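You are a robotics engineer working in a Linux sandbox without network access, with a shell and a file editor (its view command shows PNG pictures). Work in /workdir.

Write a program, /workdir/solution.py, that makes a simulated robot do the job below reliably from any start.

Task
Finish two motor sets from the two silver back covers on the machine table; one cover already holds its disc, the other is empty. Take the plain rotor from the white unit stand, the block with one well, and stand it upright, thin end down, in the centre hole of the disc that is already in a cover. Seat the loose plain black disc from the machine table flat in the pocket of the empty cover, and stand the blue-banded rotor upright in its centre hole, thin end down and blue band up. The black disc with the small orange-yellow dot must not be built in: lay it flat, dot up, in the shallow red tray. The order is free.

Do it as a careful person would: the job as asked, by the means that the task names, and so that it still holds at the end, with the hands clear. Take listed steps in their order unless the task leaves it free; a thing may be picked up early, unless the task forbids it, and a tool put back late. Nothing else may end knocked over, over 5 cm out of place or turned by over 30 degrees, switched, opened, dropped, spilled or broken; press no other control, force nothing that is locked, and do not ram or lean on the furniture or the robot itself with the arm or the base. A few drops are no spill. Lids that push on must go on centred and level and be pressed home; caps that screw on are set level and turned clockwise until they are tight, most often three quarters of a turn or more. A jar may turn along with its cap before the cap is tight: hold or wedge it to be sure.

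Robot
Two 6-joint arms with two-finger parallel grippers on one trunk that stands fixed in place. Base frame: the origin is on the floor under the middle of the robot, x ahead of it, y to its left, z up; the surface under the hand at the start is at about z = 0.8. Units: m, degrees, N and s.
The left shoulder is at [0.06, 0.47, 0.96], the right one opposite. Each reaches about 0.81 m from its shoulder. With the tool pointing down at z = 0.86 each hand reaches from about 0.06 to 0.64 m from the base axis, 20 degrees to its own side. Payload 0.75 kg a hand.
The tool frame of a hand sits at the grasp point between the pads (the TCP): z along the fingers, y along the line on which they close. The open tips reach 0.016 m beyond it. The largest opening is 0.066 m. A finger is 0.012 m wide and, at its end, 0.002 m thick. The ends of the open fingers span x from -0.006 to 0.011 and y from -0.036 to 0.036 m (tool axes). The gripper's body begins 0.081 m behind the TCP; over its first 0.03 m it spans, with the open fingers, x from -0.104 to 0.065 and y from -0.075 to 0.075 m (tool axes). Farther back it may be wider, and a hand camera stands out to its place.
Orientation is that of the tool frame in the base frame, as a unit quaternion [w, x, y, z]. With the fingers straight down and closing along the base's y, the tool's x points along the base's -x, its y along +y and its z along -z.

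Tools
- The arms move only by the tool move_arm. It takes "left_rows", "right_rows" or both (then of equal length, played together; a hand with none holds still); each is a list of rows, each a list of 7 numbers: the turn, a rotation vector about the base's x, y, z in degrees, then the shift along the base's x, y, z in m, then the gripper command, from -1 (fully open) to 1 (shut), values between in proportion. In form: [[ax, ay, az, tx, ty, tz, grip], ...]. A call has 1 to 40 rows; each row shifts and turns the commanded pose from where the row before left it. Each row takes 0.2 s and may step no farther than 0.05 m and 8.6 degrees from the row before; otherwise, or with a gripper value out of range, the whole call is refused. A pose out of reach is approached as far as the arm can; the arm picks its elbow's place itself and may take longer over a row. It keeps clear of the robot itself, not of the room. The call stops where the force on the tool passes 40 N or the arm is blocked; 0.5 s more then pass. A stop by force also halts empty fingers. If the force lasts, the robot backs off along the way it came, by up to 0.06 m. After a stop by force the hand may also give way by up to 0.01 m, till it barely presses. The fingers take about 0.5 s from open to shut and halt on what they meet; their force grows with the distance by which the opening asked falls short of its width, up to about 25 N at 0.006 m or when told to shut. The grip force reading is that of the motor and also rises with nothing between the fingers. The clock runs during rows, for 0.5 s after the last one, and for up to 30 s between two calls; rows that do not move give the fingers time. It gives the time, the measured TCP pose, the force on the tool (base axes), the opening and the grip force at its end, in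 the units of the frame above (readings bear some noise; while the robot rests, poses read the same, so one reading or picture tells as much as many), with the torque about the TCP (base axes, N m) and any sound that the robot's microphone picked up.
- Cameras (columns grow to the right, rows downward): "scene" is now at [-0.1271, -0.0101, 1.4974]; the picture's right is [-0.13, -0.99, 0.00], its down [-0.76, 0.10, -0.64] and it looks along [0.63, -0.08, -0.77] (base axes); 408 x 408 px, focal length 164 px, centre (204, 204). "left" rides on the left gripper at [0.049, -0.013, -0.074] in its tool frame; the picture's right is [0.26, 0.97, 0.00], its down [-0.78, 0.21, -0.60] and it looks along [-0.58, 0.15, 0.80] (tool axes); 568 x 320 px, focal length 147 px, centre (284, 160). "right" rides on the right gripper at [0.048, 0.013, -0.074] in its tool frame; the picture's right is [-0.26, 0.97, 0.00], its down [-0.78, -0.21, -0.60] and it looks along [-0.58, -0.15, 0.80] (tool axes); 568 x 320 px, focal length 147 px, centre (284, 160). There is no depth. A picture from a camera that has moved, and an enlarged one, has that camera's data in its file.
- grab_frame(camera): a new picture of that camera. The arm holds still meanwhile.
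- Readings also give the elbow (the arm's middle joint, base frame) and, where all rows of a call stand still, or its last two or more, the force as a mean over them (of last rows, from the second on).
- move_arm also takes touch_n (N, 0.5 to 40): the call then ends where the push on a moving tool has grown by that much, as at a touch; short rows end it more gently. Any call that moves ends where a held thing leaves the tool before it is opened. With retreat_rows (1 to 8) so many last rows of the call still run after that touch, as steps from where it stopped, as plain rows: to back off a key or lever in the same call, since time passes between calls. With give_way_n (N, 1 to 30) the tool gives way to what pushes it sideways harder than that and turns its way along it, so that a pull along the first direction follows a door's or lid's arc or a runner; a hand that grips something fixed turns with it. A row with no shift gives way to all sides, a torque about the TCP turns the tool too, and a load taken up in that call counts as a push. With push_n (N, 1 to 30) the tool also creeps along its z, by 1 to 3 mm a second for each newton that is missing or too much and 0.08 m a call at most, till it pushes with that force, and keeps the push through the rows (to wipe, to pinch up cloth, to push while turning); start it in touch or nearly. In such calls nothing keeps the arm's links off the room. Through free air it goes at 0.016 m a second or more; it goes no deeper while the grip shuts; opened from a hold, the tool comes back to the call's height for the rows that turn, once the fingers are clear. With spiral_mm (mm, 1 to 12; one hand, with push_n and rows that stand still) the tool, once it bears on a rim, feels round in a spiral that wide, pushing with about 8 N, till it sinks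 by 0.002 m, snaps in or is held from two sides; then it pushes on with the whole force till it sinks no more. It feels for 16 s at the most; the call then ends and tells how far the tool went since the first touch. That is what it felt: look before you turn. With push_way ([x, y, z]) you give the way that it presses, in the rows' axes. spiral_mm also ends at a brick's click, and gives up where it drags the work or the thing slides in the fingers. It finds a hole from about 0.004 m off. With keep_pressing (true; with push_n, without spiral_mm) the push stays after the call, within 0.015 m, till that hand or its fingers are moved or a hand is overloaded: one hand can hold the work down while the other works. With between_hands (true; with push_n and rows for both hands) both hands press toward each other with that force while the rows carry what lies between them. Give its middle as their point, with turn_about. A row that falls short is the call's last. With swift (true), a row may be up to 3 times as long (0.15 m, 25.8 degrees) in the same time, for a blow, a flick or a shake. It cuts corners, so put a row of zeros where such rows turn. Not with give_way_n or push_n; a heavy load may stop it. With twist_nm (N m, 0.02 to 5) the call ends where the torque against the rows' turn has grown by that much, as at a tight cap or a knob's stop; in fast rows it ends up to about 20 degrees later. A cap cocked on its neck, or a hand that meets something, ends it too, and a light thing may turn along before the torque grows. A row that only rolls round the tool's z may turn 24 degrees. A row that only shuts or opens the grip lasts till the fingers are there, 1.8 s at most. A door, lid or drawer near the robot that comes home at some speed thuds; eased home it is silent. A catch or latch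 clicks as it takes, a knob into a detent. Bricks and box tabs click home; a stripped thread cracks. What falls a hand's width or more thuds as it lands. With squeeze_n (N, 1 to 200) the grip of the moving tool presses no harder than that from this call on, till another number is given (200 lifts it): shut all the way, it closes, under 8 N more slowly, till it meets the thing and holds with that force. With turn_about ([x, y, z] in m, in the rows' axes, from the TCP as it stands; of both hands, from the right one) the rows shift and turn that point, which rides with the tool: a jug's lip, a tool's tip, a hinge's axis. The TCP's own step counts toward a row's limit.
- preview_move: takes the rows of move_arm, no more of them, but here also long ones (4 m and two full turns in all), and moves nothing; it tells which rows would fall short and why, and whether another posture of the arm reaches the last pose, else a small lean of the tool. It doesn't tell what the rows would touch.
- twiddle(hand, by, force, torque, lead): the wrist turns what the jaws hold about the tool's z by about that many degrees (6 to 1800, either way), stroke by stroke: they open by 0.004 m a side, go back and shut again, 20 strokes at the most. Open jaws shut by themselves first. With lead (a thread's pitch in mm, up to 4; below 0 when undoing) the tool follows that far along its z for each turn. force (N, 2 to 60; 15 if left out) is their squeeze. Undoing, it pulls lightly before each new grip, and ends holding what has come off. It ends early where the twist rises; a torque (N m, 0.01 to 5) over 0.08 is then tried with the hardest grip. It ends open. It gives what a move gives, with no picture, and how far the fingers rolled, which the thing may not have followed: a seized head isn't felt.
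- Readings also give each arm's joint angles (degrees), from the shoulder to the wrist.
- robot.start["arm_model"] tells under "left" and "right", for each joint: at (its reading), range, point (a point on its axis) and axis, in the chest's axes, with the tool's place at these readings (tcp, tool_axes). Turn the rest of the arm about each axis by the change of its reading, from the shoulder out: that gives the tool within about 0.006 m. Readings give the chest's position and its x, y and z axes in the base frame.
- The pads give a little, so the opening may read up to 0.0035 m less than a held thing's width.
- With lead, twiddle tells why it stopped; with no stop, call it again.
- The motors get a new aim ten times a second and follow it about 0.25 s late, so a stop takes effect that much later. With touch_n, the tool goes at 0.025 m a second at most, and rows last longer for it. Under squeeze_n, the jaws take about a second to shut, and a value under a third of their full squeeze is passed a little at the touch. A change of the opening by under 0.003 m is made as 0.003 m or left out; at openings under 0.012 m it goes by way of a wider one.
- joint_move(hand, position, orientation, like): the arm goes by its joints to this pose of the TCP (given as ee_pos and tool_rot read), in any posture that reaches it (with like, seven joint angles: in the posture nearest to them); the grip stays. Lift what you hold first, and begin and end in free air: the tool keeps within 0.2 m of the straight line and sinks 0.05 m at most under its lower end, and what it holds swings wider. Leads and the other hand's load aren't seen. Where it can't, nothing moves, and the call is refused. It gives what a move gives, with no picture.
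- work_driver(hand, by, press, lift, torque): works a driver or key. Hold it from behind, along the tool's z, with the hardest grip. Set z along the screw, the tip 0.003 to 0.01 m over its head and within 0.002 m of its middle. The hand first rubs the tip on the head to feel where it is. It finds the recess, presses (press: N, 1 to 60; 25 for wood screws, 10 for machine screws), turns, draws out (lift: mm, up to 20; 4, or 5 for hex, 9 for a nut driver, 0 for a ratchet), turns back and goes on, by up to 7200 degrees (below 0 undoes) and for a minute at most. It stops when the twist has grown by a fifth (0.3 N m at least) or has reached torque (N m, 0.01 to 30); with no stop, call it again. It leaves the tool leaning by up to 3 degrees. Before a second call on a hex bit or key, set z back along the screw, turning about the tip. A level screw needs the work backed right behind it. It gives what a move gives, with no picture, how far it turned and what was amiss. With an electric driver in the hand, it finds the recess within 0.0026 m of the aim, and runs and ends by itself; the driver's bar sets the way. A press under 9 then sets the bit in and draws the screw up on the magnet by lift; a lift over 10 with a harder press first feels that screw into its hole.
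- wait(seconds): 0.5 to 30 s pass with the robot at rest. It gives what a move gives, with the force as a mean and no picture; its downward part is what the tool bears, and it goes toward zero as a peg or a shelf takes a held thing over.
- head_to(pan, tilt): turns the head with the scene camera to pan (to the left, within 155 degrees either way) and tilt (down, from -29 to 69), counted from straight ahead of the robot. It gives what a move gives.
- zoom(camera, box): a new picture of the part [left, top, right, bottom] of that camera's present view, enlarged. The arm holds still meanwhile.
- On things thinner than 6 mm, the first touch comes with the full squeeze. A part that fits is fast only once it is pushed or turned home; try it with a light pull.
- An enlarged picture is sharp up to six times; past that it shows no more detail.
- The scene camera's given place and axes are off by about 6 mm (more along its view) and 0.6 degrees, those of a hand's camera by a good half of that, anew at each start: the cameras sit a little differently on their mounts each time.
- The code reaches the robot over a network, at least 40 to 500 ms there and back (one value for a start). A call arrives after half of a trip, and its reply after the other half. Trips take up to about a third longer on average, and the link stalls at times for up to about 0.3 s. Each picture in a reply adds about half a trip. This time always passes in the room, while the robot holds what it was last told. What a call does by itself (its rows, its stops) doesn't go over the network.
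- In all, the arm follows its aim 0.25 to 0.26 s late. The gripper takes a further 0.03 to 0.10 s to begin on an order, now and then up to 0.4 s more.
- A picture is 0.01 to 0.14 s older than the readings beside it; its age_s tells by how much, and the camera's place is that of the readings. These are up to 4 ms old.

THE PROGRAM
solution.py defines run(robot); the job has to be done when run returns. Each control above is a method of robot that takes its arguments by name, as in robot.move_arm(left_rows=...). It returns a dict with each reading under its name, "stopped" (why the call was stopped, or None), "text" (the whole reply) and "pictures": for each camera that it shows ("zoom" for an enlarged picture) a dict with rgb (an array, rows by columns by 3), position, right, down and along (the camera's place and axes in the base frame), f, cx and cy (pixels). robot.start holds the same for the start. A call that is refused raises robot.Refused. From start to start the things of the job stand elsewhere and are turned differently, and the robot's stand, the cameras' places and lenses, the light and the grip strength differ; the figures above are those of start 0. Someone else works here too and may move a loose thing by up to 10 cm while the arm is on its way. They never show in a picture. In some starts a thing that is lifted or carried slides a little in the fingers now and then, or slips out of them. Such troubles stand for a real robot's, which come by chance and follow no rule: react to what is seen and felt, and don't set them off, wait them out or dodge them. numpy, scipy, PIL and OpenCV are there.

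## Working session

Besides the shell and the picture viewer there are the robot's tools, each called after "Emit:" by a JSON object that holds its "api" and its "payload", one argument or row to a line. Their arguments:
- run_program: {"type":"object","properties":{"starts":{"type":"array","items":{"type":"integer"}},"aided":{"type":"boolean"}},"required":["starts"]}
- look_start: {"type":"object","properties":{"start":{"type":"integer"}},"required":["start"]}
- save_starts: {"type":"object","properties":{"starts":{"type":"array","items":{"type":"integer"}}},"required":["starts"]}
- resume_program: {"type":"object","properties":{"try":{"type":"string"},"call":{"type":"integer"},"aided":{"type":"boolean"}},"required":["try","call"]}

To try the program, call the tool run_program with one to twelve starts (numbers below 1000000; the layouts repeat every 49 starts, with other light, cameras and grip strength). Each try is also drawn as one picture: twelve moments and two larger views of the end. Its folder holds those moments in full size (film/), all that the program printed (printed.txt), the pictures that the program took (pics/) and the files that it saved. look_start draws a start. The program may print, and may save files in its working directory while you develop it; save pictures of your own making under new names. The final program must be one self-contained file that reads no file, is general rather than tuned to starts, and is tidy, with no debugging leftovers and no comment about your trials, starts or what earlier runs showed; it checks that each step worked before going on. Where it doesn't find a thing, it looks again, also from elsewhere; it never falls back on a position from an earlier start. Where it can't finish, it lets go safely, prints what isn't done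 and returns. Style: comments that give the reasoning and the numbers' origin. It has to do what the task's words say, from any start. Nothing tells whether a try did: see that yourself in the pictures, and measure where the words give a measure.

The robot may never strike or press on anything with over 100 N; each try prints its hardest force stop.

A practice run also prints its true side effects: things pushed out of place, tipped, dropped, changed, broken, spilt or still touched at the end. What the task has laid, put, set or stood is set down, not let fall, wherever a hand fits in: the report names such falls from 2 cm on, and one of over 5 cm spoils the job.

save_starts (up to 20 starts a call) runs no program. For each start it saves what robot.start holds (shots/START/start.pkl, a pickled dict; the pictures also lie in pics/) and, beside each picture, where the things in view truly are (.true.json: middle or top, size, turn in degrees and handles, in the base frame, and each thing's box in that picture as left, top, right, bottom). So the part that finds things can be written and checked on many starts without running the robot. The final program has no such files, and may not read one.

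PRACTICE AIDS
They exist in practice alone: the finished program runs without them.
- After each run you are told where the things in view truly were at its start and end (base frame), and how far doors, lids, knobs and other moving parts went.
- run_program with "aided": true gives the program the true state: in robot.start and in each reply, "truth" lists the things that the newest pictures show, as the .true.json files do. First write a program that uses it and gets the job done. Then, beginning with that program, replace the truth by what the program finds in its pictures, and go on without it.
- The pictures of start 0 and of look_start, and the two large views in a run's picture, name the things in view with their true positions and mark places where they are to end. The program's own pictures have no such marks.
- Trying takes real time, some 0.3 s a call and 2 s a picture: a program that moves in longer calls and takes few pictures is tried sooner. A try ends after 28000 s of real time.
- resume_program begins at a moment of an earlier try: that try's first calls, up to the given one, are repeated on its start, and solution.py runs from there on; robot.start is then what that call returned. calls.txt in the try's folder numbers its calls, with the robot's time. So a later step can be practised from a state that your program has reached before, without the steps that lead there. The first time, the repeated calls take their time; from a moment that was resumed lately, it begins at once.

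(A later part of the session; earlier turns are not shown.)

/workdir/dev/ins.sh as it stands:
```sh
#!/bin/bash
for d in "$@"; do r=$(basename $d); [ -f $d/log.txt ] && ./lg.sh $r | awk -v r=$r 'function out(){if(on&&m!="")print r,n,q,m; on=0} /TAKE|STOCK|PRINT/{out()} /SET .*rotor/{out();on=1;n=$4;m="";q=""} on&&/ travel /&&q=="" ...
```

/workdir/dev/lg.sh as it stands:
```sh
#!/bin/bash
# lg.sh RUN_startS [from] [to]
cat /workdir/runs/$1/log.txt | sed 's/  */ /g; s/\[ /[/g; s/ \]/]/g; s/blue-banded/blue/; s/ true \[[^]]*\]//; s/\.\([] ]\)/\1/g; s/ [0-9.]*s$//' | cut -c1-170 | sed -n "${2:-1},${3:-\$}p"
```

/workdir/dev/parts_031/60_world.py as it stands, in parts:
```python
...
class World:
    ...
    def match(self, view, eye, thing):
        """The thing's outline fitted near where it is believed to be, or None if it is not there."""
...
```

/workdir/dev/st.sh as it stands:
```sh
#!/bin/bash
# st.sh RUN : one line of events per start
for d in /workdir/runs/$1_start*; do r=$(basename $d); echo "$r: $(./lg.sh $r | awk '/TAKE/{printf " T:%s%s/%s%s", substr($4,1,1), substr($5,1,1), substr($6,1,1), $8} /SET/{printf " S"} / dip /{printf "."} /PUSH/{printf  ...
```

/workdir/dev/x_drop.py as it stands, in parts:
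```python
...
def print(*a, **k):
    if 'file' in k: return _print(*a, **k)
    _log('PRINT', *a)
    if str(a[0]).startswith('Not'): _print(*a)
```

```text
truly, parts that move: arbor press ram slides from 0 (shut) to 39 (open) mm: 0 at the start, 0 to 0 on the way, 0 at the end; bench scale tare button slides from 0 (shut) to 2 (open) mm: -0 at the start, -0 to -0 on the way, -0 at the end; arbor press lever turns from 0 (shut) to 90 (open) degrees: -0 at the start, -0 to -0 on the way, -0 at the end; top drawer slides from 0 (shut) to 340 (open) mm: 0 at the start, 0 to 0 on the way, 0 at the end; gauge measure button slides from 0 (shut) to 4 (open) mm: -0 at the start, -0 to -0 on the way, -0 at the end; gauge probe slides from 0 (shut) to 60 (open) mm: -0 at the start, -0 to -0 on the way, -0 at the end; gauge air valve turns from 0 (shut) to 90 (open) degrees: 0 at the start, 0 to 0 on the way, 0 at the end; press power switch turns from 0 (shut) to 90 (open) degrees: 90 at the start, 90 to 90 on the way, 90 at the end
the right camera does not show the dotted disc where it should be
the right camera does not show the dotted disc where it should be

start 39: the program ran to its end; ended at 237 s after 150 calls; force stops 0; side effects: none; picture: runs/032_start39/film.png
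truly, at the start (base frame, m): rotor middle [0.477, 0.065, 0.912], turned -90.0 degrees; inertia disc bore top [0.415, 0.23, 0.798], turned -102.0 degrees; inertia disc middle [0.299, -0.198, 0.804], turned 6.0 degrees; back cover pocket top [0.444, -0.059, 0.813], turned -36.0 degrees; blue banded rotor middle [0.455, -0.252, 0.82], turned -90.0 degrees; inertia disc bore top [0.299, -0.198, 0.785], turned -171.0 degrees; test disc middle [0.339, -0.018, 0.806], turned -81.0 degrees; red reject tray top [0.699, -0.242, 0.803], turned 153.0 degrees; back cover middle [0.444, -0.059, 0.812], turned -34.0 degrees; top drawer middle [0.436, 0.626, 0.637], slid to 0.0 (shut 0.0, open 0.34); white unit stand middle [0.477, 0.065, 0.834], turned -90.0 degrees; bench scale middle [0.41, -0.45, 0.809], turned -90.0 degrees; bench scale tare button middle [0.324, -0.505, 0.819], slid to -0.0 (shut 0.0, open 0.002); arbor press ram middle [0.66, -0.45, 1.123], slid to 0.0 (shut 0.0, open 0.039)
truly, at the end (base frame, m): rotor middle [0.415, 0.231, 0.88], turned 70.0 degrees; inertia disc bore top [0.415, 0.23, 0.798], turned -101.0 degrees; inertia disc middle [0.444, -0.059, 0.817], turned 5.0 degrees; back cover pocket top [0.444, -0.059, 0.813], turned -36.0 degrees; blue banded rotor middle [0.444, -0.058, 0.88], turned 71.0 degrees; inertia disc bore top [0.444, -0.059, 0.798], turned -172.0 degrees; test disc middle [0.7, -0.242, 0.81], turned -45.0 degrees; red reject tray top [0.699, -0.242, 0.803], turned 153.0 degrees; bench scale tare button middle [0.324, -0.505, 0.819], slid to -0.0 (shut 0.0, open 0.002); bench scale middle [0.41, -0.45, 0.809], turned -90.0 degrees; gauge measure button middle [0.345, -0.668, 0.842], slid to -0.0 (shut 0.0, open 0.004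); inertia disc middle [0.415, 0.23, 0.817], turned -89.0 degrees; gauge probe middle [0.4, -0.744, 0.955], slid to -0.0 (shut 0.0, open 0.06); back cover middle [0.415, 0.23, 0.812], turned -90.0 degrees; arbor press ram middle [0.66, -0.45, 1.123], slid to 0.0 (shut 0.0, open 0.039); arbor press lever middle [0.666, -0.495, 1.228], turned to -0.0 degrees (shut 0.0, open 90.0)
truly, parts that move: top drawer slides from 0 (shut) to 340 (open) mm: 0 at the start, 0 to 0 on the way, 0 at the end; bench scale tare button slides from 0 (shut) to 2 (open) mm: -0 at the start, -0 to -0 on the way, -0 at the end; arbor press ram slides from 0 (shut) to 39 (open) mm: 0 at the start, 0 to 0 on the way, 0 at the end; gauge measure button slides from 0 (shut) to 4 (open) mm: -0 at the start, -0 to -0 on the way, -0 at the end; gauge probe slides from 0 (shut) to 60 (open) mm: -0 at the start, -0 to -0 on the way, -0 at the end; arbor press lever turns from 0 (shut) to 90 (open) degrees: -0 at the start, -0 to -0 on the way, -0 at the end; gauge air valve turns from 0 (shut) to 90 (open) degrees: 0 at the start, 0 to 0 on the way, 0 at the end; index button slides from 0 (shut) to 4 (open) mm: -0 at the start, -0 to -0 on the way, -0 at the end

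start 51: the program ran to its end; ended at 254 s after 164 calls; force stops 0; side effects: none; picture: runs/032_start51/film.png
truly, at the start (base frame, m): rotor middle [0.527, 0.015, 0.912], turned -90.0 degrees; inertia disc bore top [0.465, 0.18, 0.798], turned -102.0 degrees; inertia disc middle [0.361, -0.124, 0.804], turned -177.0 degrees; back cover pocket top [0.493, -0.156, 0.813], turned -45.0 degrees; blue banded rotor middle [0.505, -0.303, 0.82], turned -90.0 degrees; inertia disc bore top [0.361, -0.124, 0.785], turned 6.0 degrees; test disc middle [0.386, 0.077, 0.806], turned -63.0 degrees; red reject tray top [0.76, -0.339, 0.803], turned -2.0 degrees; inertia disc middle [0.465, 0.18, 0.817], turned -90.0 degrees; back cover middle [0.465, 0.18, 0.812], turned -90.0 degrees; white unit stand middle [0.527, 0.015, 0.834], turned -90.0 degrees; back cover middle [0.493, -0.156, 0.812], turned -43.0 degrees; press power switch middle [0.626, 0.2, 0.844], turned to 90.0 degrees (shut 0.0, open 90.0); counter reset button middle [0.622, 0.25, 0.839], slid to -0.0 (shut 0.0, open 0.004); red emergency stop middle [0.665, 0.145, 0.858], slid to 0.0 (shut 0.0, open 0.008); press button middle [0.622, 0.3, 0.839], slid to -0.0 (shut 0.0, open 0.004)
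truly, at the end (base frame, m): rotor middle [0.466, 0.179, 0.88], turned -173.0 degrees; inertia disc bore top [0.465, 0.18, 0.798], turned -102.0 degrees; inertia disc middle [0.494, -0.158, 0.817], turned -178.0 degrees; back cover pocket top [0.494, -0.158, 0.813], turned -46.0 degrees; blue banded rotor middle [0.495, -0.158, 0.88], turned 67.0 degrees; inertia disc bore top [0.494, -0.158, 0.798], turned 5.0 degrees; test disc middle [0.735, -0.338, 0.81], turned -95.0 degrees; red reject tray top [0.76, -0.339, 0.803], turned -2.0 degrees; bench scale tare button middle [0.374, -0.555, 0.819], slid to -0.0 (shut 0.0, open 0.002); bench scale middle [0.46, -0.5, 0.809], turned -90.0 degrees; gauge measure button middle [0.395, -0.718, 0.842], slid to -0.0 (shut 0.0, open 0.004); inertia disc middle [0.465, 0.18, 0.817], turned -90.0 degrees; back cover middle [0.465, 0.18, 0.812], turned -90.0 degrees; press button middle [0.622, 0.3, 0.839], slid to -0.0 (shut 0.0, open 0.004); gauge probe middle [0.45, -0.794, 0.955], slid to -0.0 (shut 0.0, open 0.06); counter reset button middle [0.622, 0.25, 0.839], slid to -0.0 (shut 0.0, open 0.004)
truly, parts that move: press power switch turns from 0 (shut) to 90 (open) degrees: 90 at the start, 90 to 90 on the way, 90 at the end; counter reset button slides from 0 (shut) to 4 (open) mm: -0 at the start, -0 to -0 on the way, -0 at the end; red emergency stop slides from 0 (shut) to 8 (open) mm: 0 at the start, 0 to 0 on the way, 0 at the end; press button slides from 0 (shut) to 4 (open) mm: -0 at the start, -0 to -0 on the way, -0 at the end; bench scale tare button slides from 0 (shut) to 2 (open) mm: -0 at the start, -0 to -0 on the way, -0 at the end; gauge measure button slides from 0 (shut) to 4 (open) mm: -0 at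 the start, -0 to -0 on the way, -0 at the end; gauge probe slides from 0 (shut) to 60 (open) mm: -0 at the start, -0 to -0 on the way, -0 at the end; arbor press ram slides from 0 (shut) to 39 (open) mm: 0 at the start, 0 to 0 on the way, 0 at the end

start 52: the program ran to its end; ended at 317 s after 216 calls; force stops 1, the hardest at 40 N; side effects: none; picture: runs/032_start52/film.png
truly, at the start (base frame, m): rotor middle [0.477, 0.015, 0.912], turned -90.0 degrees; inertia disc bore top [0.415, 0.18, 0.798], turned -102.0 degrees; inertia disc middle [0.307, -0.188, 0.804], turned 151.0 degrees; back cover pocket top [0.446, -0.104, 0.813], turned -78.0 degrees; blue banded rotor middle [0.455, -0.302, 0.82], turned -90.0 degrees; inertia disc bore top [0.307, -0.188, 0.785], turned -26.0 degrees; test disc middle [0.305, 0.024, 0.806], turned 13.0 degrees; red reject tray top [0.646, -0.343, 0.803], turned 179.0 degrees; back cover middle [0.446, -0.104, 0.812], turned -76.0 degrees; bench scale middle [0.41, -0.5, 0.809], turned -90.0 degrees; bench scale tare button middle [0.324, -0.555, 0.819], slid to -0.0 (shut 0.0, open 0.002); arbor press lever middle [0.666, -0.545, 1.228], turned to -0.0 degrees (shut 0.0, open 90.0); red reject tray middle [0.646, -0.343, 0.815], turned 179.0 degrees; white unit stand middle [0.477, 0.015, 0.834], turned -90.0 degrees; top drawer middle [0.436, 0.576, 0.637], slid to 0.0 (shut 0.0, open 0.34); press button middle [0.572, 0.3, 0.839], slid to -0.0 (shut 0.0, open 0.004)
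truly, at the end (base frame, m): rotor middle [0.418, 0.178, 0.88], turned -175.0 degrees; inertia disc bore top [0.417, 0.178, 0.798], turned -102.0 degrees; inertia disc middle [0.445, -0.102, 0.817], turned 170.0 degrees; back cover pocket top [0.444, -0.102, 0.813], turned -79.0 degrees; blue banded rotor middle [0.444, -0.101, 0.88], turned 82.0 degrees; inertia disc bore top [0.445, -0.102, 0.798], turned -7.0 degrees; test disc middle [0.621, -0.342, 0.81], turned -33.0 degrees; red reject tray top [0.646, -0.343, 0.803], turned 179.0 degrees; bench scale tare button middle [0.324, -0.555, 0.819], slid to -0.0 (shut 0.0, open 0.002); bench scale middle [0.41, -0.5, 0.809], turned -90.0 degrees; gauge measure button middle [0.345, -0.718, 0.842], slid to -0.0 (shut 0.0, open 0.004); arbor press ram middle [0.66, -0.5, 1.123], slid to 0.0 (shut 0.0, open 0.039); inertia disc middle [0.417, 0.178, 0.817], turned -90.0 degrees; back cover middle [0.417, 0.178, 0.812], turned -90.0 degrees; gauge probe middle [0.4, -0.794, 0.955], slid to -0.0 (shut 0.0, open 0.06); press power switch middle [0.576, 0.2, 0.844], turned to 90.0 degrees (shut 0.0, open 90.0)
truly, parts that move: bench scale tare button slides from 0 (shut) to 2 (open) mm: -0 at the start, -0 to -0 on the way, -0 at the end; arbor press lever turns from 0 (shut) to 90 (open) degrees: -0 at the start, -0 to -0 on the way, -0 at the end; top drawer slides from 0 (shut) to 340 (open) mm: 0 at the start, 0 to 0 on the way, 0 at the end; press button slides from 0 (shut) to 4 (open) mm: -0 at the start, -0 to -0 on the way, -0 at the end; gauge measure button slides from 0 (shut) to 4 (open) mm: -0 at the start, -0 to -0 on the way, -0 at the end; gauge probe slides from 0 (shut) to 60 (open) mm: -0 at the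 start, -0 to -0 on the way, -0 at the end; counter reset button slides from 0 (shut) to 4 (open) mm: -0 at the start, -0 to -0 on the way, -0 at the end; index button slides from 0 (shut) to 4 (open) mm: -0 at the start, -0 to -0 on the way, -0 at the end
the right camera does not show the plain disc where it should be
the right arm stopped: stopped in row 4 (right hand): the force on the tool passed its limit at 40 N (the readings are from after the stop); the commanded pose is now the measured one

start 53: the program ran to its end; ended at 378 s after 196 calls; force stops 0; side effects: none; picture: runs/032_start53/film.png
truly, at the start (base frame, m): rotor middle [0.477, 0.065, 0.912], turned -90.0 degrees; inertia disc bore top [0.415, 0.23, 0.798], turned -102.0 degrees; inertia disc middle [0.341, -0.171, 0.804], turned 126.0 degrees; back cover pocket top [0.479, -0.053, 0.813], turned 0.0 degrees; blue banded rotor middle [0.455, -0.252, 0.82], turned -90.0 degrees; inertia disc bore top [0.341, -0.171, 0.785], turned -51.0 degrees; test disc middle [0.337, -0.071, 0.806], turned 155.0 degrees; red reject tray top [0.709, -0.223, 0.803], turned -32.0 degrees; back cover middle [0.479, -0.053, 0.812], turned 3.0 degrees; bench scale middle [0.41, -0.45, 0.809], turned -90.0 degrees; white unit stand middle [0.477, 0.065, 0.834], turned -90.0 degrees; bench scale tare button middle [0.324, -0.505, 0.819], slid to -0.0 (shut 0.0, open 0.002); top drawer middle [0.436, 0.626, 0.637], slid to 0.0 (shut 0.0, open 0.34); green rack middle [0.595, 0.01, 0.811], turned -90.0 degrees; red reject tray middle [0.709, -0.223, 0.815], turned -32.0 degrees; arbor press ram middle [0.66, -0.45, 1.123], slid to 0.0 (shut 0.0, open 0.039)
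truly, at the end (base frame, m): rotor middle [0.416, 0.229, 0.88], turned 68.0 degrees; inertia disc bore top [0.416, 0.229, 0.798], turned -101.0 degrees; inertia disc middle [0.48, -0.053, 0.817], turned 139.0 degrees; back cover pocket top [0.48, -0.053, 0.813], turned 1.0 degrees; blue banded rotor middle [0.48, -0.052, 0.88], turned 72.0 degrees; inertia disc bore top [0.48, -0.053, 0.798], turned -38.0 degrees; test disc middle [0.694, -0.244, 0.81], turned -71.0 degrees; red reject tray top [0.709, -0.223, 0.803], turned -32.0 degrees; bench scale tare button middle [0.324, -0.505, 0.819], slid to -0.0 (shut 0.0, open 0.002); bench scale middle [0.41, -0.45, 0.809], turned -90.0 degrees; gauge measure button middle [0.345, -0.668, 0.842], slid to -0.0 (shut 0.0, open 0.004); inertia disc middle [0.416, 0.229, 0.817], turned -89.0 degrees; gauge probe middle [0.4, -0.744, 0.955], slid to -0.0 (shut 0.0, open 0.06); back cover middle [0.415, 0.23, 0.812], turned -90.0 degrees; arbor press ram middle [0.66, -0.45, 1.123], slid to 0.0 (shut 0.0, open 0.039); press power switch middle [0.576, 0.25, 0.844], turned to 90.0 degrees (shut 0.0, open 90.0)
truly, parts that move: bench scale tare button slides from 0 (shut) to 2 (open) mm: -0 at the start, -0 to -0 on the way, -0 at the end; top drawer slides from 0 (shut) to 340 (open) mm: 0 at the start, 0 to 0 on the way, 0 at the end; arbor press ram slides from 0 (shut) to 39 (open) mm: 0 at the start, 0 to 0 on the way, 0 at the end; gauge measure button slides from 0 (shut) to 4 (open) mm: -0 at the start, -0 to -0 on the way, -0 at the end; gauge probe slides from 0 (shut) to 60 (open) mm: -0 at the start, -0 to -0 on the way, -0 at the end; arbor press lever turns from 0 (shut) to 90 (open) degrees: -0 at the start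, -0 to -0 on the way, -0 at the end; gauge air valve turns from 0 (shut) to 90 (open) degrees: 0 at the start, 0 to 0 on the way, 0 at the end; counter reset button slides from 0 (shut) to 4 (open) mm: -0 at the start, -0 to -0 on the way, -0 at the end
the right arm stopped: stopped in row 5 (right hand): the held thing left the tool; the commanded pose is now the measured one
the dotted disc is not in the fingers, which read 0 mm

start 61: the program ran to its end; ended at 287 s after 163 calls; force stops 0; side effects: none; picture: runs/032_start61/film.png
truly, at the start (base frame, m): rotor middle [0.477, 0.065, 0.912], turned -90.0 degrees; inertia disc bore top [0.415, 0.23, 0.798], turned -102.0 degrees; inertia disc middle [0.328, -0.134, 0.804], turned -45.0 degrees; back cover pocket top [0.471, -0.06, 0.813], turned -44.0 degrees; blue banded rotor middle [0.455, -0.253, 0.82], turned -90.0 degrees; inertia disc bore top [0.328, -0.134, 0.785], turned 138.0 degrees; test disc middle [0.322, 0.027, 0.806], turned 73.0 degrees; red reject tray top [0.693, -0.219, 0.803], turned -161.0 degrees; back cover middle [0.471, -0.06, 0.812], turned -42.0 degrees; top drawer middle [0.436, 0.626, 0.637], slid to 0.0 (shut 0.0, open 0.34); white unit stand middle [0.477, 0.065, 0.834], turned -90.0 degrees; bench scale middle [0.41, -0.45, 0.809], turned -90.0 degrees; bench scale tare button middle [0.324, -0.505, 0.819], slid to -0.0 (shut 0.0, open 0.002); green rack middle [0.595, 0.01, 0.811], turned -90.0 degrees; arbor press ram middle [0.66, -0.45, 1.123], slid to 0.0 (shut 0.0, open 0.039)
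truly, at the end (base frame, m): rotor middle [0.415, 0.23, 0.88], turned 77.0 degrees; inertia disc bore top [0.414, 0.23, 0.798], turned -102.0 degrees; inertia disc middle [0.469, -0.057, 0.817], turned -48.0 degrees; back cover pocket top [0.469, -0.058, 0.813], turned -45.0 degrees; blue banded rotor middle [0.469, -0.057, 0.88], turned 83.0 degrees; inertia disc bore top [0.469, -0.057, 0.798], turned 135.0 degrees; test disc middle [0.671, -0.228, 0.81], turned 54.0 degrees; red reject tray top [0.693, -0.219, 0.803], turned -161.0 degrees; bench scale tare button middle [0.324, -0.505, 0.819], slid to -0.0 (shut 0.0, open 0.002); bench scale middle [0.41, -0.45, 0.809], turned -90.0 degrees; gauge measure button middle [0.345, -0.668, 0.842], slid to -0.0 (shut 0.0, open 0.004); inertia disc middle [0.414, 0.23, 0.817], turned -90.0 degrees; back cover middle [0.414, 0.23, 0.812], turned -90.0 degrees; gauge probe middle [0.4, -0.744, 0.955], slid to -0.0 (shut 0.0, open 0.06); arbor press ram middle [0.66, -0.45, 1.123], slid to 0.0 (shut 0.0, open 0.039); press power switch middle [0.576, 0.25, 0.844], turned to 90.0 degrees (shut 0.0, open 90.0)
truly, parts that move: top drawer slides from 0 (shut) to 340 (open) mm: 0 at the start, 0 to 0 on the way, 0 at the end; bench scale tare button slides from 0 (shut) to 2 (open) mm: -0 at the start, -0 to -0 on the way, -0 at the end; arbor press ram slides from 0 (shut) to 39 (open) mm: 0 at the start, 0 to 0 on the way, 0 at the end; gauge measure button slides from 0 (shut) to 4 (open) mm: -0 at the start, -0 to -0 on the way, -0 at the end; gauge probe slides from 0 (shut) to 60 (open) mm: -0 at the start, -0 to -0 on the way, -0 at the end; arbor press lever turns from 0 (shut) to 90 (open) degrees: -0 at the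 start, -0 to -0 on the way, -0 at the end; gauge air valve turns from 0 (shut) to 90 (open) degrees: 0 at the start, 0 to 0 on the way, 0 at the end; press power switch turns from 0 (shut) to 90 (open) degrees: 90 at the start, 90 to 90 on the way, 90 at the end
```

```bash
cd /workdir/dev; ./st.sh 032; ./ins.sh ../runs/032_*; ./lg.sh 032_start36 | grep -n -B22 -A10 "force on the tool" | cut -c1-200 | head -90
```

```text
032_start32:  | T:pr/l50 S.. T:pd/r5 S. T:dd/r15 S.. T:br/r60 Sd ! ! | T:br/r65 Sd... |
032_start33:  | T:pr/l45 S... T:pd/r15 S. T:dd/r25 ! | T:dd/r15 S.. T:br/r60 Sd.. |
032_start34:  | T:pr/l45 S.................... T:pd/r15 S. T:dd/r35 S. T:br/r60 Sd.. |
032_start35:  | T:pr/l50 S... T:pd/r5 S. T:dd/r25 S. T:br/r65 Sd... |
032_start36:  | T:pr/l50 S.. T:pd/r5 S. T:dd/r15 S ! S ! S.. | T:br/r60 ! | T:br/r55 S... |
032_start37:  | T:pr/l45 S.. T:pd/r5 S. T:dd/r25 ! | T:dd/r25 S. T:br/r60 Sd.. |
032_start38:  | T:pr/l45 S..... T:pd/r5 S... T:dd/r45 S ! S ! S. | T:br/r55 Sd... |
032_start39:  | T:pr/l50 S.. T:pd/r5 S... T:dd/r35 S. T:br/r60 Sd.. |
032_start51:  | T:pr/l50 S.. T:pd/r15 S. T:dd/r35 S. T:br/r60 Sd... |
032_start52:  | T:pr/l45 S... T:pd/r5 ! | T:pd/r15 ! | T:pd/r5 S.. T:dd/r15 S. T:br/r60 Sd... |
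032_start53:  | T:pr/l45 S.. T:pd/r5 S.. T:dd/r35 S ! ! | T:dd/r35 S... T:br/r60 Sd.. |
032_start61:  | T:pr/l45 S.... T:pd/r5 S. T:dd/r25 S... T:br/r55 Sd.. |
032_start32 plain [50.7 36.5 76 -39.4 100.9 130.7]  h..
032_start32 blue [31.7 24.4 109.2 106.2 40.8 -129.9]  H...
032_start33 plain [51.3 34.2 78 -37.2 95.7 131.1]  h...
032_start33 blue [32.9 29.7 96.2 82.5 36.6 -110.2]  H..
032_start34 plain [43.4 32.4 80.8 -31.7 98.3 135.6]  h... h... h... h... h........
032_start34 blue [34.7 33.5 88.4 76.3 47.7 -107.8]  H..
032_start35 plain [12.1 20.6 102.1 58.4 60.9 -111.4]  H...
032_start35 blue [19.6 28.7 101.1 89.9 48.8 -123.5]  H...
032_start36 plain [21.1 16.3 111.4 63.8 53.4 -113.1]  H..
032_start36 blue [16.2 22.9 109.3 77.9 61.4 -120]  H...
032_start37 plain [50.1 34.1 78.1 -36 96.2 131.5]  h..
032_start37 blue [35.3 26.1 102.1 87.9 36.4 -115.1]  H..
032_start38 plain [49.5 34.9 76.6 -33.3 98.7 130.7]  h... H..
032_start38 blue [29.9 32.7 86.2 67.3 51.6 -103.3]  H...
032_start39 plain [51.6 36.5 75.5 -39.8 100.2 131]  h..
032_start39 blue [34.7 25.2 102.8 93.4 34.8 -116.4]  H..
032_start51 plain [18.9 23.9 98.5 61.2 56.6 -106.5]  H..
032_start51 blue [21.1 26 102.3 80.7 46.7 -114.6]  H...
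032_start52 plain [21.3 16 108.4 59.3 52.5 -103]  H...
032_start52 blue [24.3 27.9 98.5 81 54.4 -112.7]  H...
032_start53 plain [52.1 35.6 76.3 -39.6 97.9 131.1]  h..
032_start53 blue [32.8 30 94.2 86.2 35.7 -107.1]  H..
032_start61 plain [50.6 35.3 76.6 -38.1 98.3 126.9]  h....
032_start61 blue [30.3 33.8 84.4 68.3 50.4 -97.5]  H..
110- 159.3 c87 v044 right dotted disc ok f251 sup 0.99 n 103 sur 0.8 err [2.5 0.6 -0.4] tilt 0.1/0
111- 159.3 c88 v045 right filled cover ok f336 sup 0.86 n 48 sur 1.4 err [2.7 2 0.1] tilt 0.1/0
112- 159.3 c88 v046 right built-in disc FAIL f336 None err [2.7 2.1 0.4] tilt 0.1/0
113- 159.3 c88 v047 right plain rotor ok f336 sup 0.57 n 65 sur 1.2 err [2.9 2.5 0.7] tilt 0.2/0
114- 162.7 c89 line miss [0.2 -0.2 0.8 0 0.1] F [-4 -7 -2] over -2.9
115- 162.7 c90 v048 right dotted disc ok f201 sup 1.00 n 104 sur 0.6 err [1.3 0.7 -0.3] tilt 0.1/0
116- 165.2 c91 line miss [-0 -1.7 -1.3 -0.2 0.3] F [-4 -10 -2] over -2.9
117- 165.2 c92 v049 right dotted disc ok f188 sup 1.00 n 96 sur 0.2 err [1.3 0.5 -0.3] tilt 0.1/0
118- 167.3 c93 edge miss [-0.1 1.4 0.9 0.5 -0.1] F [0 -1 -2]
119- 168.8 c94 edge miss [-0.1 0.8 0.9 0.3 -0] F [-1 -2 -2]
120- 170.3 c95 edge miss [-0.4 -0.3 0.3 0.1 0.1] F [-6 -10 -2]
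121- 171.9 c96 jaws 0 -> 59.1
122- 171.9 c97 v050 right dotted disc HELD ok f453 sup 1.00 n 93 sur 0.3 err [1.4 0.9 -0.3] tilt 0.2/0
123- 171.9 c97 taken; grip error [-0.5 -0.1 0.4 0.1 -0.3 -0]
124- 171.9 c97 SET dotted disc
125- 175.9 c98 line miss [-0.6 -1.1 0.3 -0.1 0] F [-1 -3 -4] over -2.2
126- 175.9 c99 v051 right dotted disc HELD ok f473 sup 1.00 n 93 sur 0.1 err [0.8 0.8 0] tilt 0.4/0
127- 175.9 c99 relieved q [64.6 35.2 77.9 -1.6 53.2 10.5] over -2.2 limit 10.7
128- 184.3 c100 travel right to [672.9 -296 868.5] miss [-1.6 1.2 -6.4 -0.3 0.6 -0.1] q [15.7 58.1 34.2 0.3 73.9 4.4] zero [0.4 -0.2 0.4 -0.6 -1.1 -3.2]
129- 184.3 c101 v052 right dotted disc HELD ok f473 sup 1.00 n 93 sur 0.1 err [3.5 2.8 2.3] tilt 0.6/0
130- 184.3 c102 v053 right tray ok f188 sup 1.00 n 46 sur 2.0 err [2.6 2 0.1] tilt 0.1/0
131- 184.3 c102 v054 right dotted disc HELD ok f188 sup 1.00 n 90 sur 0.4 err [4 2.5 0.1] tilt 0.8/0
132: 186.7 c103 PRINT the right arm stopped: stopped in row 4 (right hand): the force on the tool passed its limit at 40 N (the readings are from after the stop); the command
133- 186.7 c103 SET dotted disc
134- 186.7 c104 v055 right dotted disc HELD ok f473 sup 1.00 n 93 sur 0.0 err [4.3 2.3 -1.1] tilt 0.3/0
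135- 186.7 c104 relieved q [15.7 57.5 35.6 0.4 72.6 4.7] over -0.5 limit 10.7
136: 188.7 c105 PRINT the right arm stopped: stopped in row 4 (right hand): the force on the tool passed its limit at 40 N (the readings are from after the stop); the command
137- 188.7 c105 SET dotted disc
138- 188.7 c106 v056 right dotted disc HELD ok f473 sup 1.00 n 93 sur 0.0 err [3.3 2.2 -0] tilt 0.6/0
139- 188.7 c106 relieved q [15.6 56.8 36.2 0.8 73 4] over -0.5 limit 10.7
140- 190.9 c107 travel right to [671.2 -295.4 868.6] miss [0.3 -0.4 -3.8 -0.1 0.2 -0] q [15.6 56.7 36.2 0.5 72.7 4.2] zero [0.4 -0.1 0.4 -0.6 -1.1 -3.2]
141- 190.9 c108 v057 right dotted disc HELD ok f473 sup 0.98 n 91 sur 0.1 err [3.7 1.8 0.1] tilt 0.3/0
142- 190.9 c109 v058 right tray ok f208 sup 1.00 n 47 sur 1.0 err [2.7 2 0.1] tilt 0.1/0
143- 190.9 c109 v059 right dotted disc HELD ok f208 sup 0.98 n 88 sur 0.4 err [3.6 1.9 -0.2] tilt 0.3/0
144- 194.1 c110 line miss [-1.7 -0.5 -6.2 -0.2 0.6] F [8 1 -5] over -0.5
145- 194.1 c111 v060 right dotted disc HELD ok f473 sup 1.00 n 93 sur 0.1 err [2.8 1.8 -0.2] tilt 0.7/0
146- 194.1 c112 v061 right tray ok f174 sup 0.98 n 40 sur 1.0 err [1.8 1.5 0.1] tilt 0.1/0
```

```bash
cd /workdir/dev; ./lg.sh 032_start52 | grep -n -B25 -A25 "force on the tool" | cut -c1-200 | head -70
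```

```text
85- 131.9 c72 fingers right False [0.7 -0.1 -0.9 -0 -0 -0.1]
86- 131.9 c72 fingers left True [-1.7 -2.9 -0.8 0.1 0.2 -0]
87- 131.9 c81 v030 scene stand ok f1129 sup 0.81 n 65 sur 0.4 err [4.4 3.5 0] tilt 0.1/0
88- 131.9 c81 v031 scene tray ok f1129 sup 1.00 n 78 sur 1.6 err [5.9 4.7 0.1] tilt 0.2/0
89- 131.9 c81 v032 scene filled cover ok f1129 sup 0.83 n 48 sur 0.9 err [3.1 3.6 0] tilt 0.1/0
90- 131.9 c81 v033 scene empty cover ok f1129 sup 0.85 n 122 sur 0.4 err [4 3.5 -0.1] tilt 0.1/0
91- 131.9 c81 v034 scene dotted disc ok f1129 sup 1.00 n 104 sur 0.2 err [3.3 2.5 -0.2] tilt 0.1/0
92- 131.9 c81 v035 scene blue rotor ok f1129 sup 0.61 n 106 sur 0.6 err [3.9 4.1 0] tilt 90.0/90
93- 131.9 c81 v036 scene plain rotor ok f1129 sup 0.69 n 74 sur 1.8 err [2.4 2.8 0.1] tilt 0.3/0
94- 131.9 c81 find plain disc Disc err [4.7 3.6 0.5] tilt 0.0/0
95- 131.9 c81 STOCK done [1, 0, 0, 0]
96- 131.9 c81 TAKE plain disc right lean 15
97- 137.9 c82 jaws 66 -> 66.0
98- 143.3 c83 travel right to [346.9 -239.9 884.1] miss [-0.9 -0.5 1.1 -0.2 -0 0.2] q [44 7.7 118.7 -13.6 48.9 73.8] zero [1.9 -1 -0.2 -4 0 -2]
99- 143.3 c84 fingers right False [0.7 -0.1 -0.8 -0 -0 -0.1]
100- 143.3 c85 v037 right plain disc ok f242 sup 1.00 n 104 sur 2.6 err [4.2 0.6 0.5] tilt 0.1/0
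101- 143.3 c86 v038 right blue rotor ok f682 sup 0.67 n 128 sur 2.6 err [1.6 1.9 0] tilt 90.0/90
102- 143.3 c87 v039 right empty cover ok f591 sup 0.77 n 84 sur 0.9 err [2 1.6 -0.1] tilt 0.1/0
103- 147.1 c88 line miss [0 -0.9 0.4 0.1 -0.1] F [3 3 0] over -5.7
104- 147.1 c89 v040 right plain disc ok f200 sup 1.00 n 104 sur 1.5 err [3.3 1.1 0.4] tilt 0.1/0
105- 148.9 c90 edge miss [-0.3 0.3 0.6 0.4 -0.3] F [2 3 0]
106- 150.7 c91 line miss [0.7 -0.9 3.7 0 -0.3] F [-3 -1 8] over -5.7
107- 150.7 c92 v041 right plain disc ok f189 sup 0.99 n 99 sur 1.1 err [3.7 1.1 0.4] tilt 0.1/0
108- 152.5 c93 edge miss [0.5 -0.6 5.7 0.1 -0.4] F [-3 0 21]
109- 154.0 c94 edge miss [0.5 -0.6 5.7 0.1 -0.4] F [-13 -10 21]
110: 155.2 c95 PRINT the right arm stopped: stopped in row 4 (right hand): the force on the tool passed its limit at 40 N (the readings are from after the stop); the commande
111- 158.7 c96 line miss [0.3 -0.7 1.8 0.3 -0.3] F [-4 -4 -2] over -6.1
112- 164.2 c97 travel right to [330 -440 1040] miss [0 1.4 -1.4 0.1 -0 -0.2] q [4.1 -15.4 111.4 4.1 85.4 8.3] zero [2.4 -0.9 -0.1 -4 -0.5 -1.6]
113- 164.2 c98 fingers right False [4.8 -1.4 -2.6 0 0.1 -0]
114- 164.2 c98 fingers left True [-1.8 -2.9 -0.7 0 0.2 -0]
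115- 164.2 c107 v042 scene stand ok f1129 sup 0.80 n 64 sur 0.4 err [2.2 1 0] tilt 0.1/0
116- 164.2 c107 v043 scene tray ok f1129 sup 1.00 n 78 sur 1.5 err [3.1 1.4 0.1] tilt 0.3/0
117- 164.2 c107 v044 scene filled cover ok f1129 sup 0.79 n 46 sur 0.4 err [1.2 1.1 -0] tilt 0.1/0
118- 164.2 c107 v045 scene empty cover ok f1129 sup 0.83 n 119 sur 0.4 err [1.5 1 -0.1] tilt 0.1/0
119- 164.2 c107 v046 scene plain disc ok f1129 sup 1.00 n 104 sur 1.0 err [2.2 1.1 0.4] tilt 0.1/0
120- 164.2 c107 v047 scene dotted disc ok f1129 sup 1.00 n 104 sur 0.2 err [1.1 0.3 -0.2] tilt 0.1/0
121- 164.2 c107 v048 scene blue rotor ok f1129 sup 0.66 n 115 sur 0.6 err [1 1.4 0.1] tilt 89.9/90
122- 164.2 c107 v049 scene plain rotor ok f1129 sup 0.71 n 76 sur 1.1 err [0.8 0.3 0] tilt 0.3/0
123- 164.2 c107 STOCK done [1, 0, 0, 0]
124- 164.2 c107 TAKE plain disc right lean 5
125- 169.2 c108 jaws 66 -> 66.0
126- 173.9 c109 travel right to [346.3 -242.8 883.4] miss [1.2 -2 -2.9 -0.4 0.4 -0.2] q [36 9.1 116 3.2 52 10.9] zero [2.4 -0.8 -0.1 -4 -0.6 -1.6]
127- 173.9 c110 fingers right True [4.3 -0.2 -10.8 0 0.1 0.1]
128- 173.9 c111 v050 right plain disc ok f268 sup 1.00 n 104 sur 0.7 err [2.5 1.6 0.4] tilt 0.2/0
129- 173.9 c112 v051 right blue rotor ok f882 sup 0.78 n 36 sur 1.3 err [0.9 1.5 0.1] tilt 89.9/90
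130- 173.9 c113 v052 right empty cover ok f881 sup 0.75 n 52 sur 0.9 err [1.5 1.2 -0.1] tilt 0.1/0
131- 177.5 c114 line miss [0.3 -0.6 -0.5 -0.2 0.2] F [5 2 -4] over -5.6
132- 177.5 c115 v053 right plain disc ok f218 sup 1.00 n 104 sur 0.9 err [1.2 1.4 0.4] tilt 0.2/0
133- 179.7 c116 line miss [-0.6 0.4 -0.6 -0.1 0] F [-2 -1 -5] over -5.5
134- 179.7 c117 v054 right plain disc ok f201 sup 1.00 n 99 sur 1.0 err [1.8 1.7 0.4] tilt 0.2/0
135- 181.7 c118 edge miss [-0.2 0.2 -0.6 0.1 -0.3] F [4 3 -6]
```

```bash
cd /workdir/dev; for d in ../runs/02[4-9]_* ../runs/03*; do [ -f $d/log.txt ] && grep "fingers" $d/log.txt | grep -v PRINT | awk -v r=$(basename $d) '{k=$4; s=$0; sub(/.*fingers /,"",s); last[k]=s; if($5=="False") f[k]++} END{for(k in last) print r, last[k], f[k]?"FAILS " f[k]:""}'; done > /tmp/fing.txt; grep FAILS /tmp/fing.txt; python3 - <<'E'
import re,numpy as np
np.set_printoptions(suppress=True,precision=2)
R={}
for l in open('/tmp/fing.txt'):
    m=re.match(r'\d+_start(\d+) (\w+) True \[(.*?)\]',l)
    if m: R[m[1],m[2]]=np.array(m[3].split(),float)
for side,s in(('right',1),('left',-1)):
    A=np.array([v for k,v in R.items() if k[1]==side])
    ax=np.array([[-0.26*s,0.97,0],[-0.78,-0.21*s,-0.6],[-0.58,-0.15*s,0.8]])
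    C=A[:,:3]@ax.T
    print(side,len(A),'tool mean',A.mean(0),'sd',A.std(0)); print('  cam mean',C.mean(0),'sd',C.std(0),'max',abs(C).max(0))
E
```

```text
026_start23 right True [-3.  -3.1  1.   0.2 -0.1  0.2] FAILS 1
028_start20 right True [-0.8  3.  -3.5  0.1 -0.1 -0.1] FAILS 1
032_start52 right True [  4.3  -0.2 -10.9   0.    0.1   0. ] FAILS 5
right 42 tool mean [-1.37  0.35 -1.96  0.04 -0.03  0.02] sd [3.14 2.02 3.45 0.16 0.16 0.13]
  cam mean [ 0.7   2.17 -0.83] sd [2.02 2.   4.22] max [ 4.22  6.37 11.18]
left 42 tool mean [-1.54  0.08 -1.73  0.01  0.07 -0.05] sd [2.7  2.1  2.98 0.1  0.1  0.13]
  cam mean [-0.33  2.25 -0.48] sd [2.15 2.07 3.43] max [5.35 6.27 7.25]
```

```bash
cd /workdir/dev; sed -n 100,112p ../runs/032_start36/calls.txt | cut -c1-400; ./lg.sh 032_start34 | sed -n 18,110p | cut -c1-170
```

```text
100 184.3 s move_arm
101 184.6 s zoom
102 185.0 s zoom
103 186.7 s move_arm
104 187.0 s zoom
105 188.7 s move_arm
106 189.0 s zoom
107 190.9 s move_arm
108 191.1 s zoom
109 191.6 s zoom
110 194.1 s move_arm
111 194.3 s zoom
112 194.8 s zoom
 43.4 c15 fingers left True [4.3 1.4 -4.4 0 0.2 -0.2]
 43.4 c16 v001 left plain rotor ok f197 sup 0.77 n 104 sur 1.7 err [5.8 -1.7 -0] tilt 0.2/0
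 43.4 c17 v002 left stand ok f337 sup 0.93 n 67 sur 2.5 err [5.3 3.9 -0] tilt 0.2/0
 43.4 c18 v003 left empty cover FAIL f881 sup 0.43 n 57 sur 1.8 err [31.7 -304 -0] tilt 0.0/0
 43.4 c19 v004 left plain disc ok f426 sup 0.99 n 103 sur 1.5 err [4.4 2.5 0.5] tilt 0.1/0
 47.5 c20 line miss [-0.7 0.7 -2.1 0.2 0.2] F [-5 3 -4] over -4.5
 47.5 c21 v005 left plain rotor ok f246 sup 0.77 n 93 sur 0.8 err [4.8 2.4 -0.1] tilt 0.2/0
 51.4 c22 line miss [0 0 -0.2 -0.2 -0.2] F [6 -1 0] over -3.9
 51.4 c23 v006 left plain rotor ok f167 sup 0.77 n 89 sur 1.2 err [4.2 3.5 -0.1] tilt 0.1/0
 53.2 c24 edge miss [-0 0.2 0.1 -0.3 -0.1] F [-2 2 -3]
 54.6 c25 jaws 0 -> 39.8
 54.6 c26 v007 left plain rotor HELD ok f174 sup 0.75 n 60 sur 0.3 err [4.3 3.7 0] tilt 0.3/0
 54.6 c26 taken; grip error [-0 -0.1 0.1 0.1 -0.5 -0]
 54.6 c26 SET plain rotor
 59.1 c27 line miss [-1 -0.2 2.8 -0.2 -0.5] F [-4 2 -10] over -0.6
 59.1 c28 v008 left plain rotor HELD ok f160 sup 0.79 n 83 sur 0.9 err [4.1 4.5 0.5] tilt 1.4/1
 59.1 c28 relieved q [30.4 19.4 93.7 47.8 39.8 -74.8] over -0.6 limit 10.7
 71.5 c30 travel left to [418 279.7 918.6] miss [0.2 0.3 -0.7 -0.1 0 -0.1] q [43.4 32.4 80.8 -31.7 98.3 135.6] zero [-0.7 0.1 0.4 0.2 -0 1.6]
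 71.5 c31 v009 left plain rotor HELD ok f159 sup 0.50 n 55 sur 2.5 err [0.3 4 0] tilt 4.6/15
 71.5 c32 v010 left filled cover ok f355 sup 0.96 n 43 sur 2.3 err [2.8 0.8 -0] tilt 0.1/0
 71.5 c32 v011 left built-in disc ok f355 sup 0.74 n 23 sur 0.4 err [2.8 0.7 0.4] tilt 0.1/0
 74.2 c33 line miss [-0.6 0.7 -0.9 0.3 0.3] F [2 -3 -10] over -1.1
 74.2 c34 v012 left plain rotor HELD ok f160 sup 0.59 n 69 sur 2.4 err [2.8 0.4 0.5] tilt 4.6/10
 74.2 c35 v013 left filled cover ok f429 sup 0.96 n 43 sur 0.5 err [2.7 0.6 -0] tilt 0.1/0
 74.2 c35 v014 left built-in disc ok f429 sup 0.97 n 28 sur 0.4 err [2.7 0.5 0.4] tilt 0.1/0
 74.2 c36 v015 scene filled cover ok f1148 sup 0.74 n 39 sur 1.5 err [3.4 0 -0] tilt 0.1/0
 74.2 c36 v016 scene built-in disc ok f1148 sup 0.86 n 25 sur 1.0 err [3.4 0.1 0.4] tilt 0.1/0
 74.2 c36 v017 scene plain rotor HELD FAIL f1148 sup 0.37 n 27 sur 1.8 err [3.4 -0.1 0.4] tilt 4.7/10
 76.8 c37 edge miss [0.2 -0.3 0.4 -1.2 0.1] F [-5 7 -11]
 78.2 c38 dip miss [0.2 0.7 4.7 -0.4 0.5] F [-8 8 -6]
 79.6 c39 dip miss [0.4 1.6 6.1 0 0.6] F [-4 4 -5]
 81.0 c40 dip miss [1.2 4.9 8.9 1.2 0.9] F [-7 6 -1]
 82.5 c41 line miss [1.1 -0 1.9 -0.1 -0.1] F [2 -3 -9] over -1.1
 82.5 c42 v018 left plain rotor HELD ok f167 sup 0.68 n 81 sur 3.0 err [3.6 0.4 0.3] tilt 6.6/10
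 82.5 c43 v019 left filled cover ok f452 sup 0.95 n 42 sur 0.2 err [3.5 0 -0] tilt 0.1/0
 82.5 c43 v020 left built-in disc ok f452 sup 0.90 n 27 sur 0.4 err [3.5 0 0.4] tilt 0.1/0
 82.5 c44 v021 scene filled cover ok f1148 sup 0.68 n 36 sur 0.9 err [3.6 0 -0] tilt 0.2/0
 82.5 c44 v022 scene built-in disc ok f1148 sup 0.97 n 29 sur 0.8 err [3.6 0.2 0.3] tilt 0.1/0
 82.5 c44 v023 scene plain rotor HELD FAIL f1148 sup 0.43 n 28 sur 2.6 err [3.6 0.5 0.3] tilt 6.6/10
 85.0 c45 edge miss [0.8 -0.6 0.6 -1.6 0.2] F [-1 2 -10]
 86.4 c46 edge miss [-0.1 0.2 -1.4 -1.3 0.8] F [4 -4 -10]
 87.8 c47 dip miss [0.5 2 4.3 -0.3 0.8] F [0 0 -5]
 89.3 c48 dip miss [1 4.3 5.7 0.5 0.8] F [-3 4 -5]
 90.7 c49 dip miss [1.1 6.9 8.4 1.5 0.9] F [-3 2 -2]
 92.2 c50 line miss [-0.6 -0.7 0.5 -0.1 0.1] F [2 -4 -10] over -1.0
 92.2 c51 v024 left plain rotor HELD ok f174 sup 0.62 n 78 sur 2.8 err [3.5 0.1 0.3] tilt 6.4/10
 92.2 c52 v025 left filled cover ok f455 sup 0.90 n 38 sur 0.4 err [3.3 0.1 -0] tilt 0.1/0
 92.2 c52 v026 left built-in disc ok f455 sup 0.93 n 27 sur 0.4 err [3.3 0.1 0.4] tilt 0.1/0
 92.2 c53 v027 scene filled cover ok f1148 sup 0.69 n 33 sur 0.8 err [3.5 0 -0] tilt 0.1/0
 92.2 c53 v028 scene built-in disc ok f1148 sup 1.00 n 25 sur 0.9 err [3.4 0.2 0.3] tilt 0.1/0
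 92.2 c53 v029 scene plain rotor HELD FAIL f1148 sup 0.31 n 19 sur 1.0 err [3.5 0.2 0.3] tilt 6.4/10
 94.8 c54 edge miss [-0.3 -0.2 0.6 -1.2 0.4] F [5 -6 -10]
 96.2 c55 dip miss [0.1 1 4.8 -0.4 0.7] F [4 -7 -4]
 97.7 c56 dip miss [0.3 3 6 0.4 0.7] F [-4 2 -2]
 99.1 c57 dip miss [0.9 6 8.8 1.6 0.7] F [-3 3 -1]
 100.7 c58 line miss [1.1 0.5 -0.3 0.1 0.1] F [-3 3 -10] over -0.9
 100.7 c59 v030 left plain rotor HELD ok f178 sup 0.65 n 83 sur 2.3 err [3.5 0.9 0.7] tilt 5.0/8
 100.7 c60 v031 left filled cover ok f415 sup 0.88 n 35 sur 0.5 err [3.1 0.4 -0] tilt 0.1/0
 100.7 c60 v032 left built-in disc ok f415 sup 0.90 n 27 sur 0.7 err [3.3 0.3 0.3] tilt 0.1/0
 100.7 c61 v033 scene filled cover ok f1148 sup 0.55 n 24 sur 0.8 err [3.6 0 -0] tilt 0.1/0
 100.7 c61 v034 scene built-in disc ok f1148 sup 1.00 n 14 sur 1.0 err [3.4 0.3 0.3] tilt 0.1/0
 100.7 c61 v035 scene plain rotor HELD FAIL f1148 sup 0.25 n 18 sur 1.6 err [3.6 0.9 0.8] tilt 5.1/8
 103.2 c62 edge miss [1 0.2 0.3 -1 0.4] F [5 -6 -11]
 104.7 c63 edge miss [0 0.4 0.4 -0.9 1.2] F [1 -1 -11]
 106.1 c64 dip miss [0.4 0.5 4.9 -0.3 1.6] F [0 0 -5]
 107.5 c65 dip miss [0.7 2.5 6.3 0.7 1.5] F [-2 6 -4]
 109.0 c66 dip miss [1.3 4.1 9.1 1.5 1.5] F [1 1 -2]
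 110.4 c67 line miss [-0.9 0 0.4 -0.1 0] F [-2 4 -9] over -0.9
 110.4 c68 v036 left plain rotor HELD ok f182 sup 0.70 n 90 sur 1.6 err [3.8 0.3 0.2] tilt 3.5/6
 110.4 c69 v037 left filled cover ok f414 sup 0.86 n 30 sur 0.5 err [3.1 0.4 -0] tilt 0.1/0
 110.4 c69 v038 left built-in disc ok f414 sup 0.92 n 22 sur 1.0 err [3.3 0.2 0.3] tilt 0.1/0
 110.4 c70 v039 scene filled cover ok f1148 sup 0.60 n 26 sur 0.7 err [3.4 0.1 -0] tilt 0.2/0
 110.4 c70 v040 scene built-in disc FAIL f1148 None err [3.4 0.3 0.3] tilt 0.1/0
 110.4 c70 v041 scene plain rotor HELD FAIL f1148 sup 0.21 n 15 sur 2.0 err [3.9 0.5 0.2] tilt 3.5/6
 112.9 c71 edge miss [-0.3 -0.6 0.9 -0.9 0.1] F [2 0 -10]
 114.3 c72 edge miss [-0.1 -0.6 1 -0.8 0.1] F [-3 4 -9]
 115.7 c73 edge miss [-0.6 0.1 -2.6 -0.5 0.1] F [7 -8 -11]
 117.2 c74 edge miss [0 -0.1 -1.5 -0.7 -0.3] F [1 -1 -11]
 118.6 c75 dip miss [0.8 -0.6 5 -0.1 -0.3] F [3 -4 -8]
 120.0 c76 dip miss [1.2 0.1 6.5 0.7 -0.3] F [-3 2 -3]
 121.5 c77 dip miss [1.6 1 9.4 1.7 -0.4] F [4 -6 -2]
 122.9 c78 line miss [-0.4 0.7 0.4 -0 -0] F [-3 4 -9] over -0.9
 122.9 c79 v042 left plain rotor HELD ok f182 sup 0.70 n 96 sur 1.3 err [3 0.8 0.1] tilt 2.6/4
 122.9 c80 v043 left filled cover ok f417 sup 0.86 n 30 sur 0.7 err [3.1 0.2 -0] tilt 0.2/0
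 122.9 c80 v044 left built-in disc ok f417 sup 0.95 n 21 sur 0.7 err [3.2 0.1 0.4] tilt 0.1/0
 125.1 c81 edge miss [-0 -0.7 1.3 -1.5 0.5] F [3 -6 -10]
 126.5 c82 edge miss [-0.3 0 -1.6 -1.2 0.4] F [-5 8 -10]
 128.0 c83 edge miss [0.2 -0.7 -0.8 -1.3 0.3] F [-2 3 -10]
 129.4 c84 edge miss [0.4 -0.2 -0.6 -1.3 0.6] F [-2 3 -10]
 130.9 c85 dip miss [1.3 0.6 4.9 -0.3 0.8] F [-8 8 -5]
 132.3 c86 dip miss [2 1.7 6.5 0.6 0.7] F [-6 7 -4]
 133.7 c87 dip miss [2.5 2.9 9.4 1.8 0.8] F [-8 9 1]
 135.2 c88 line miss [0.8 -2.2 -1.3 0 -0.1] F [5 -7 -11] over -0.9
```

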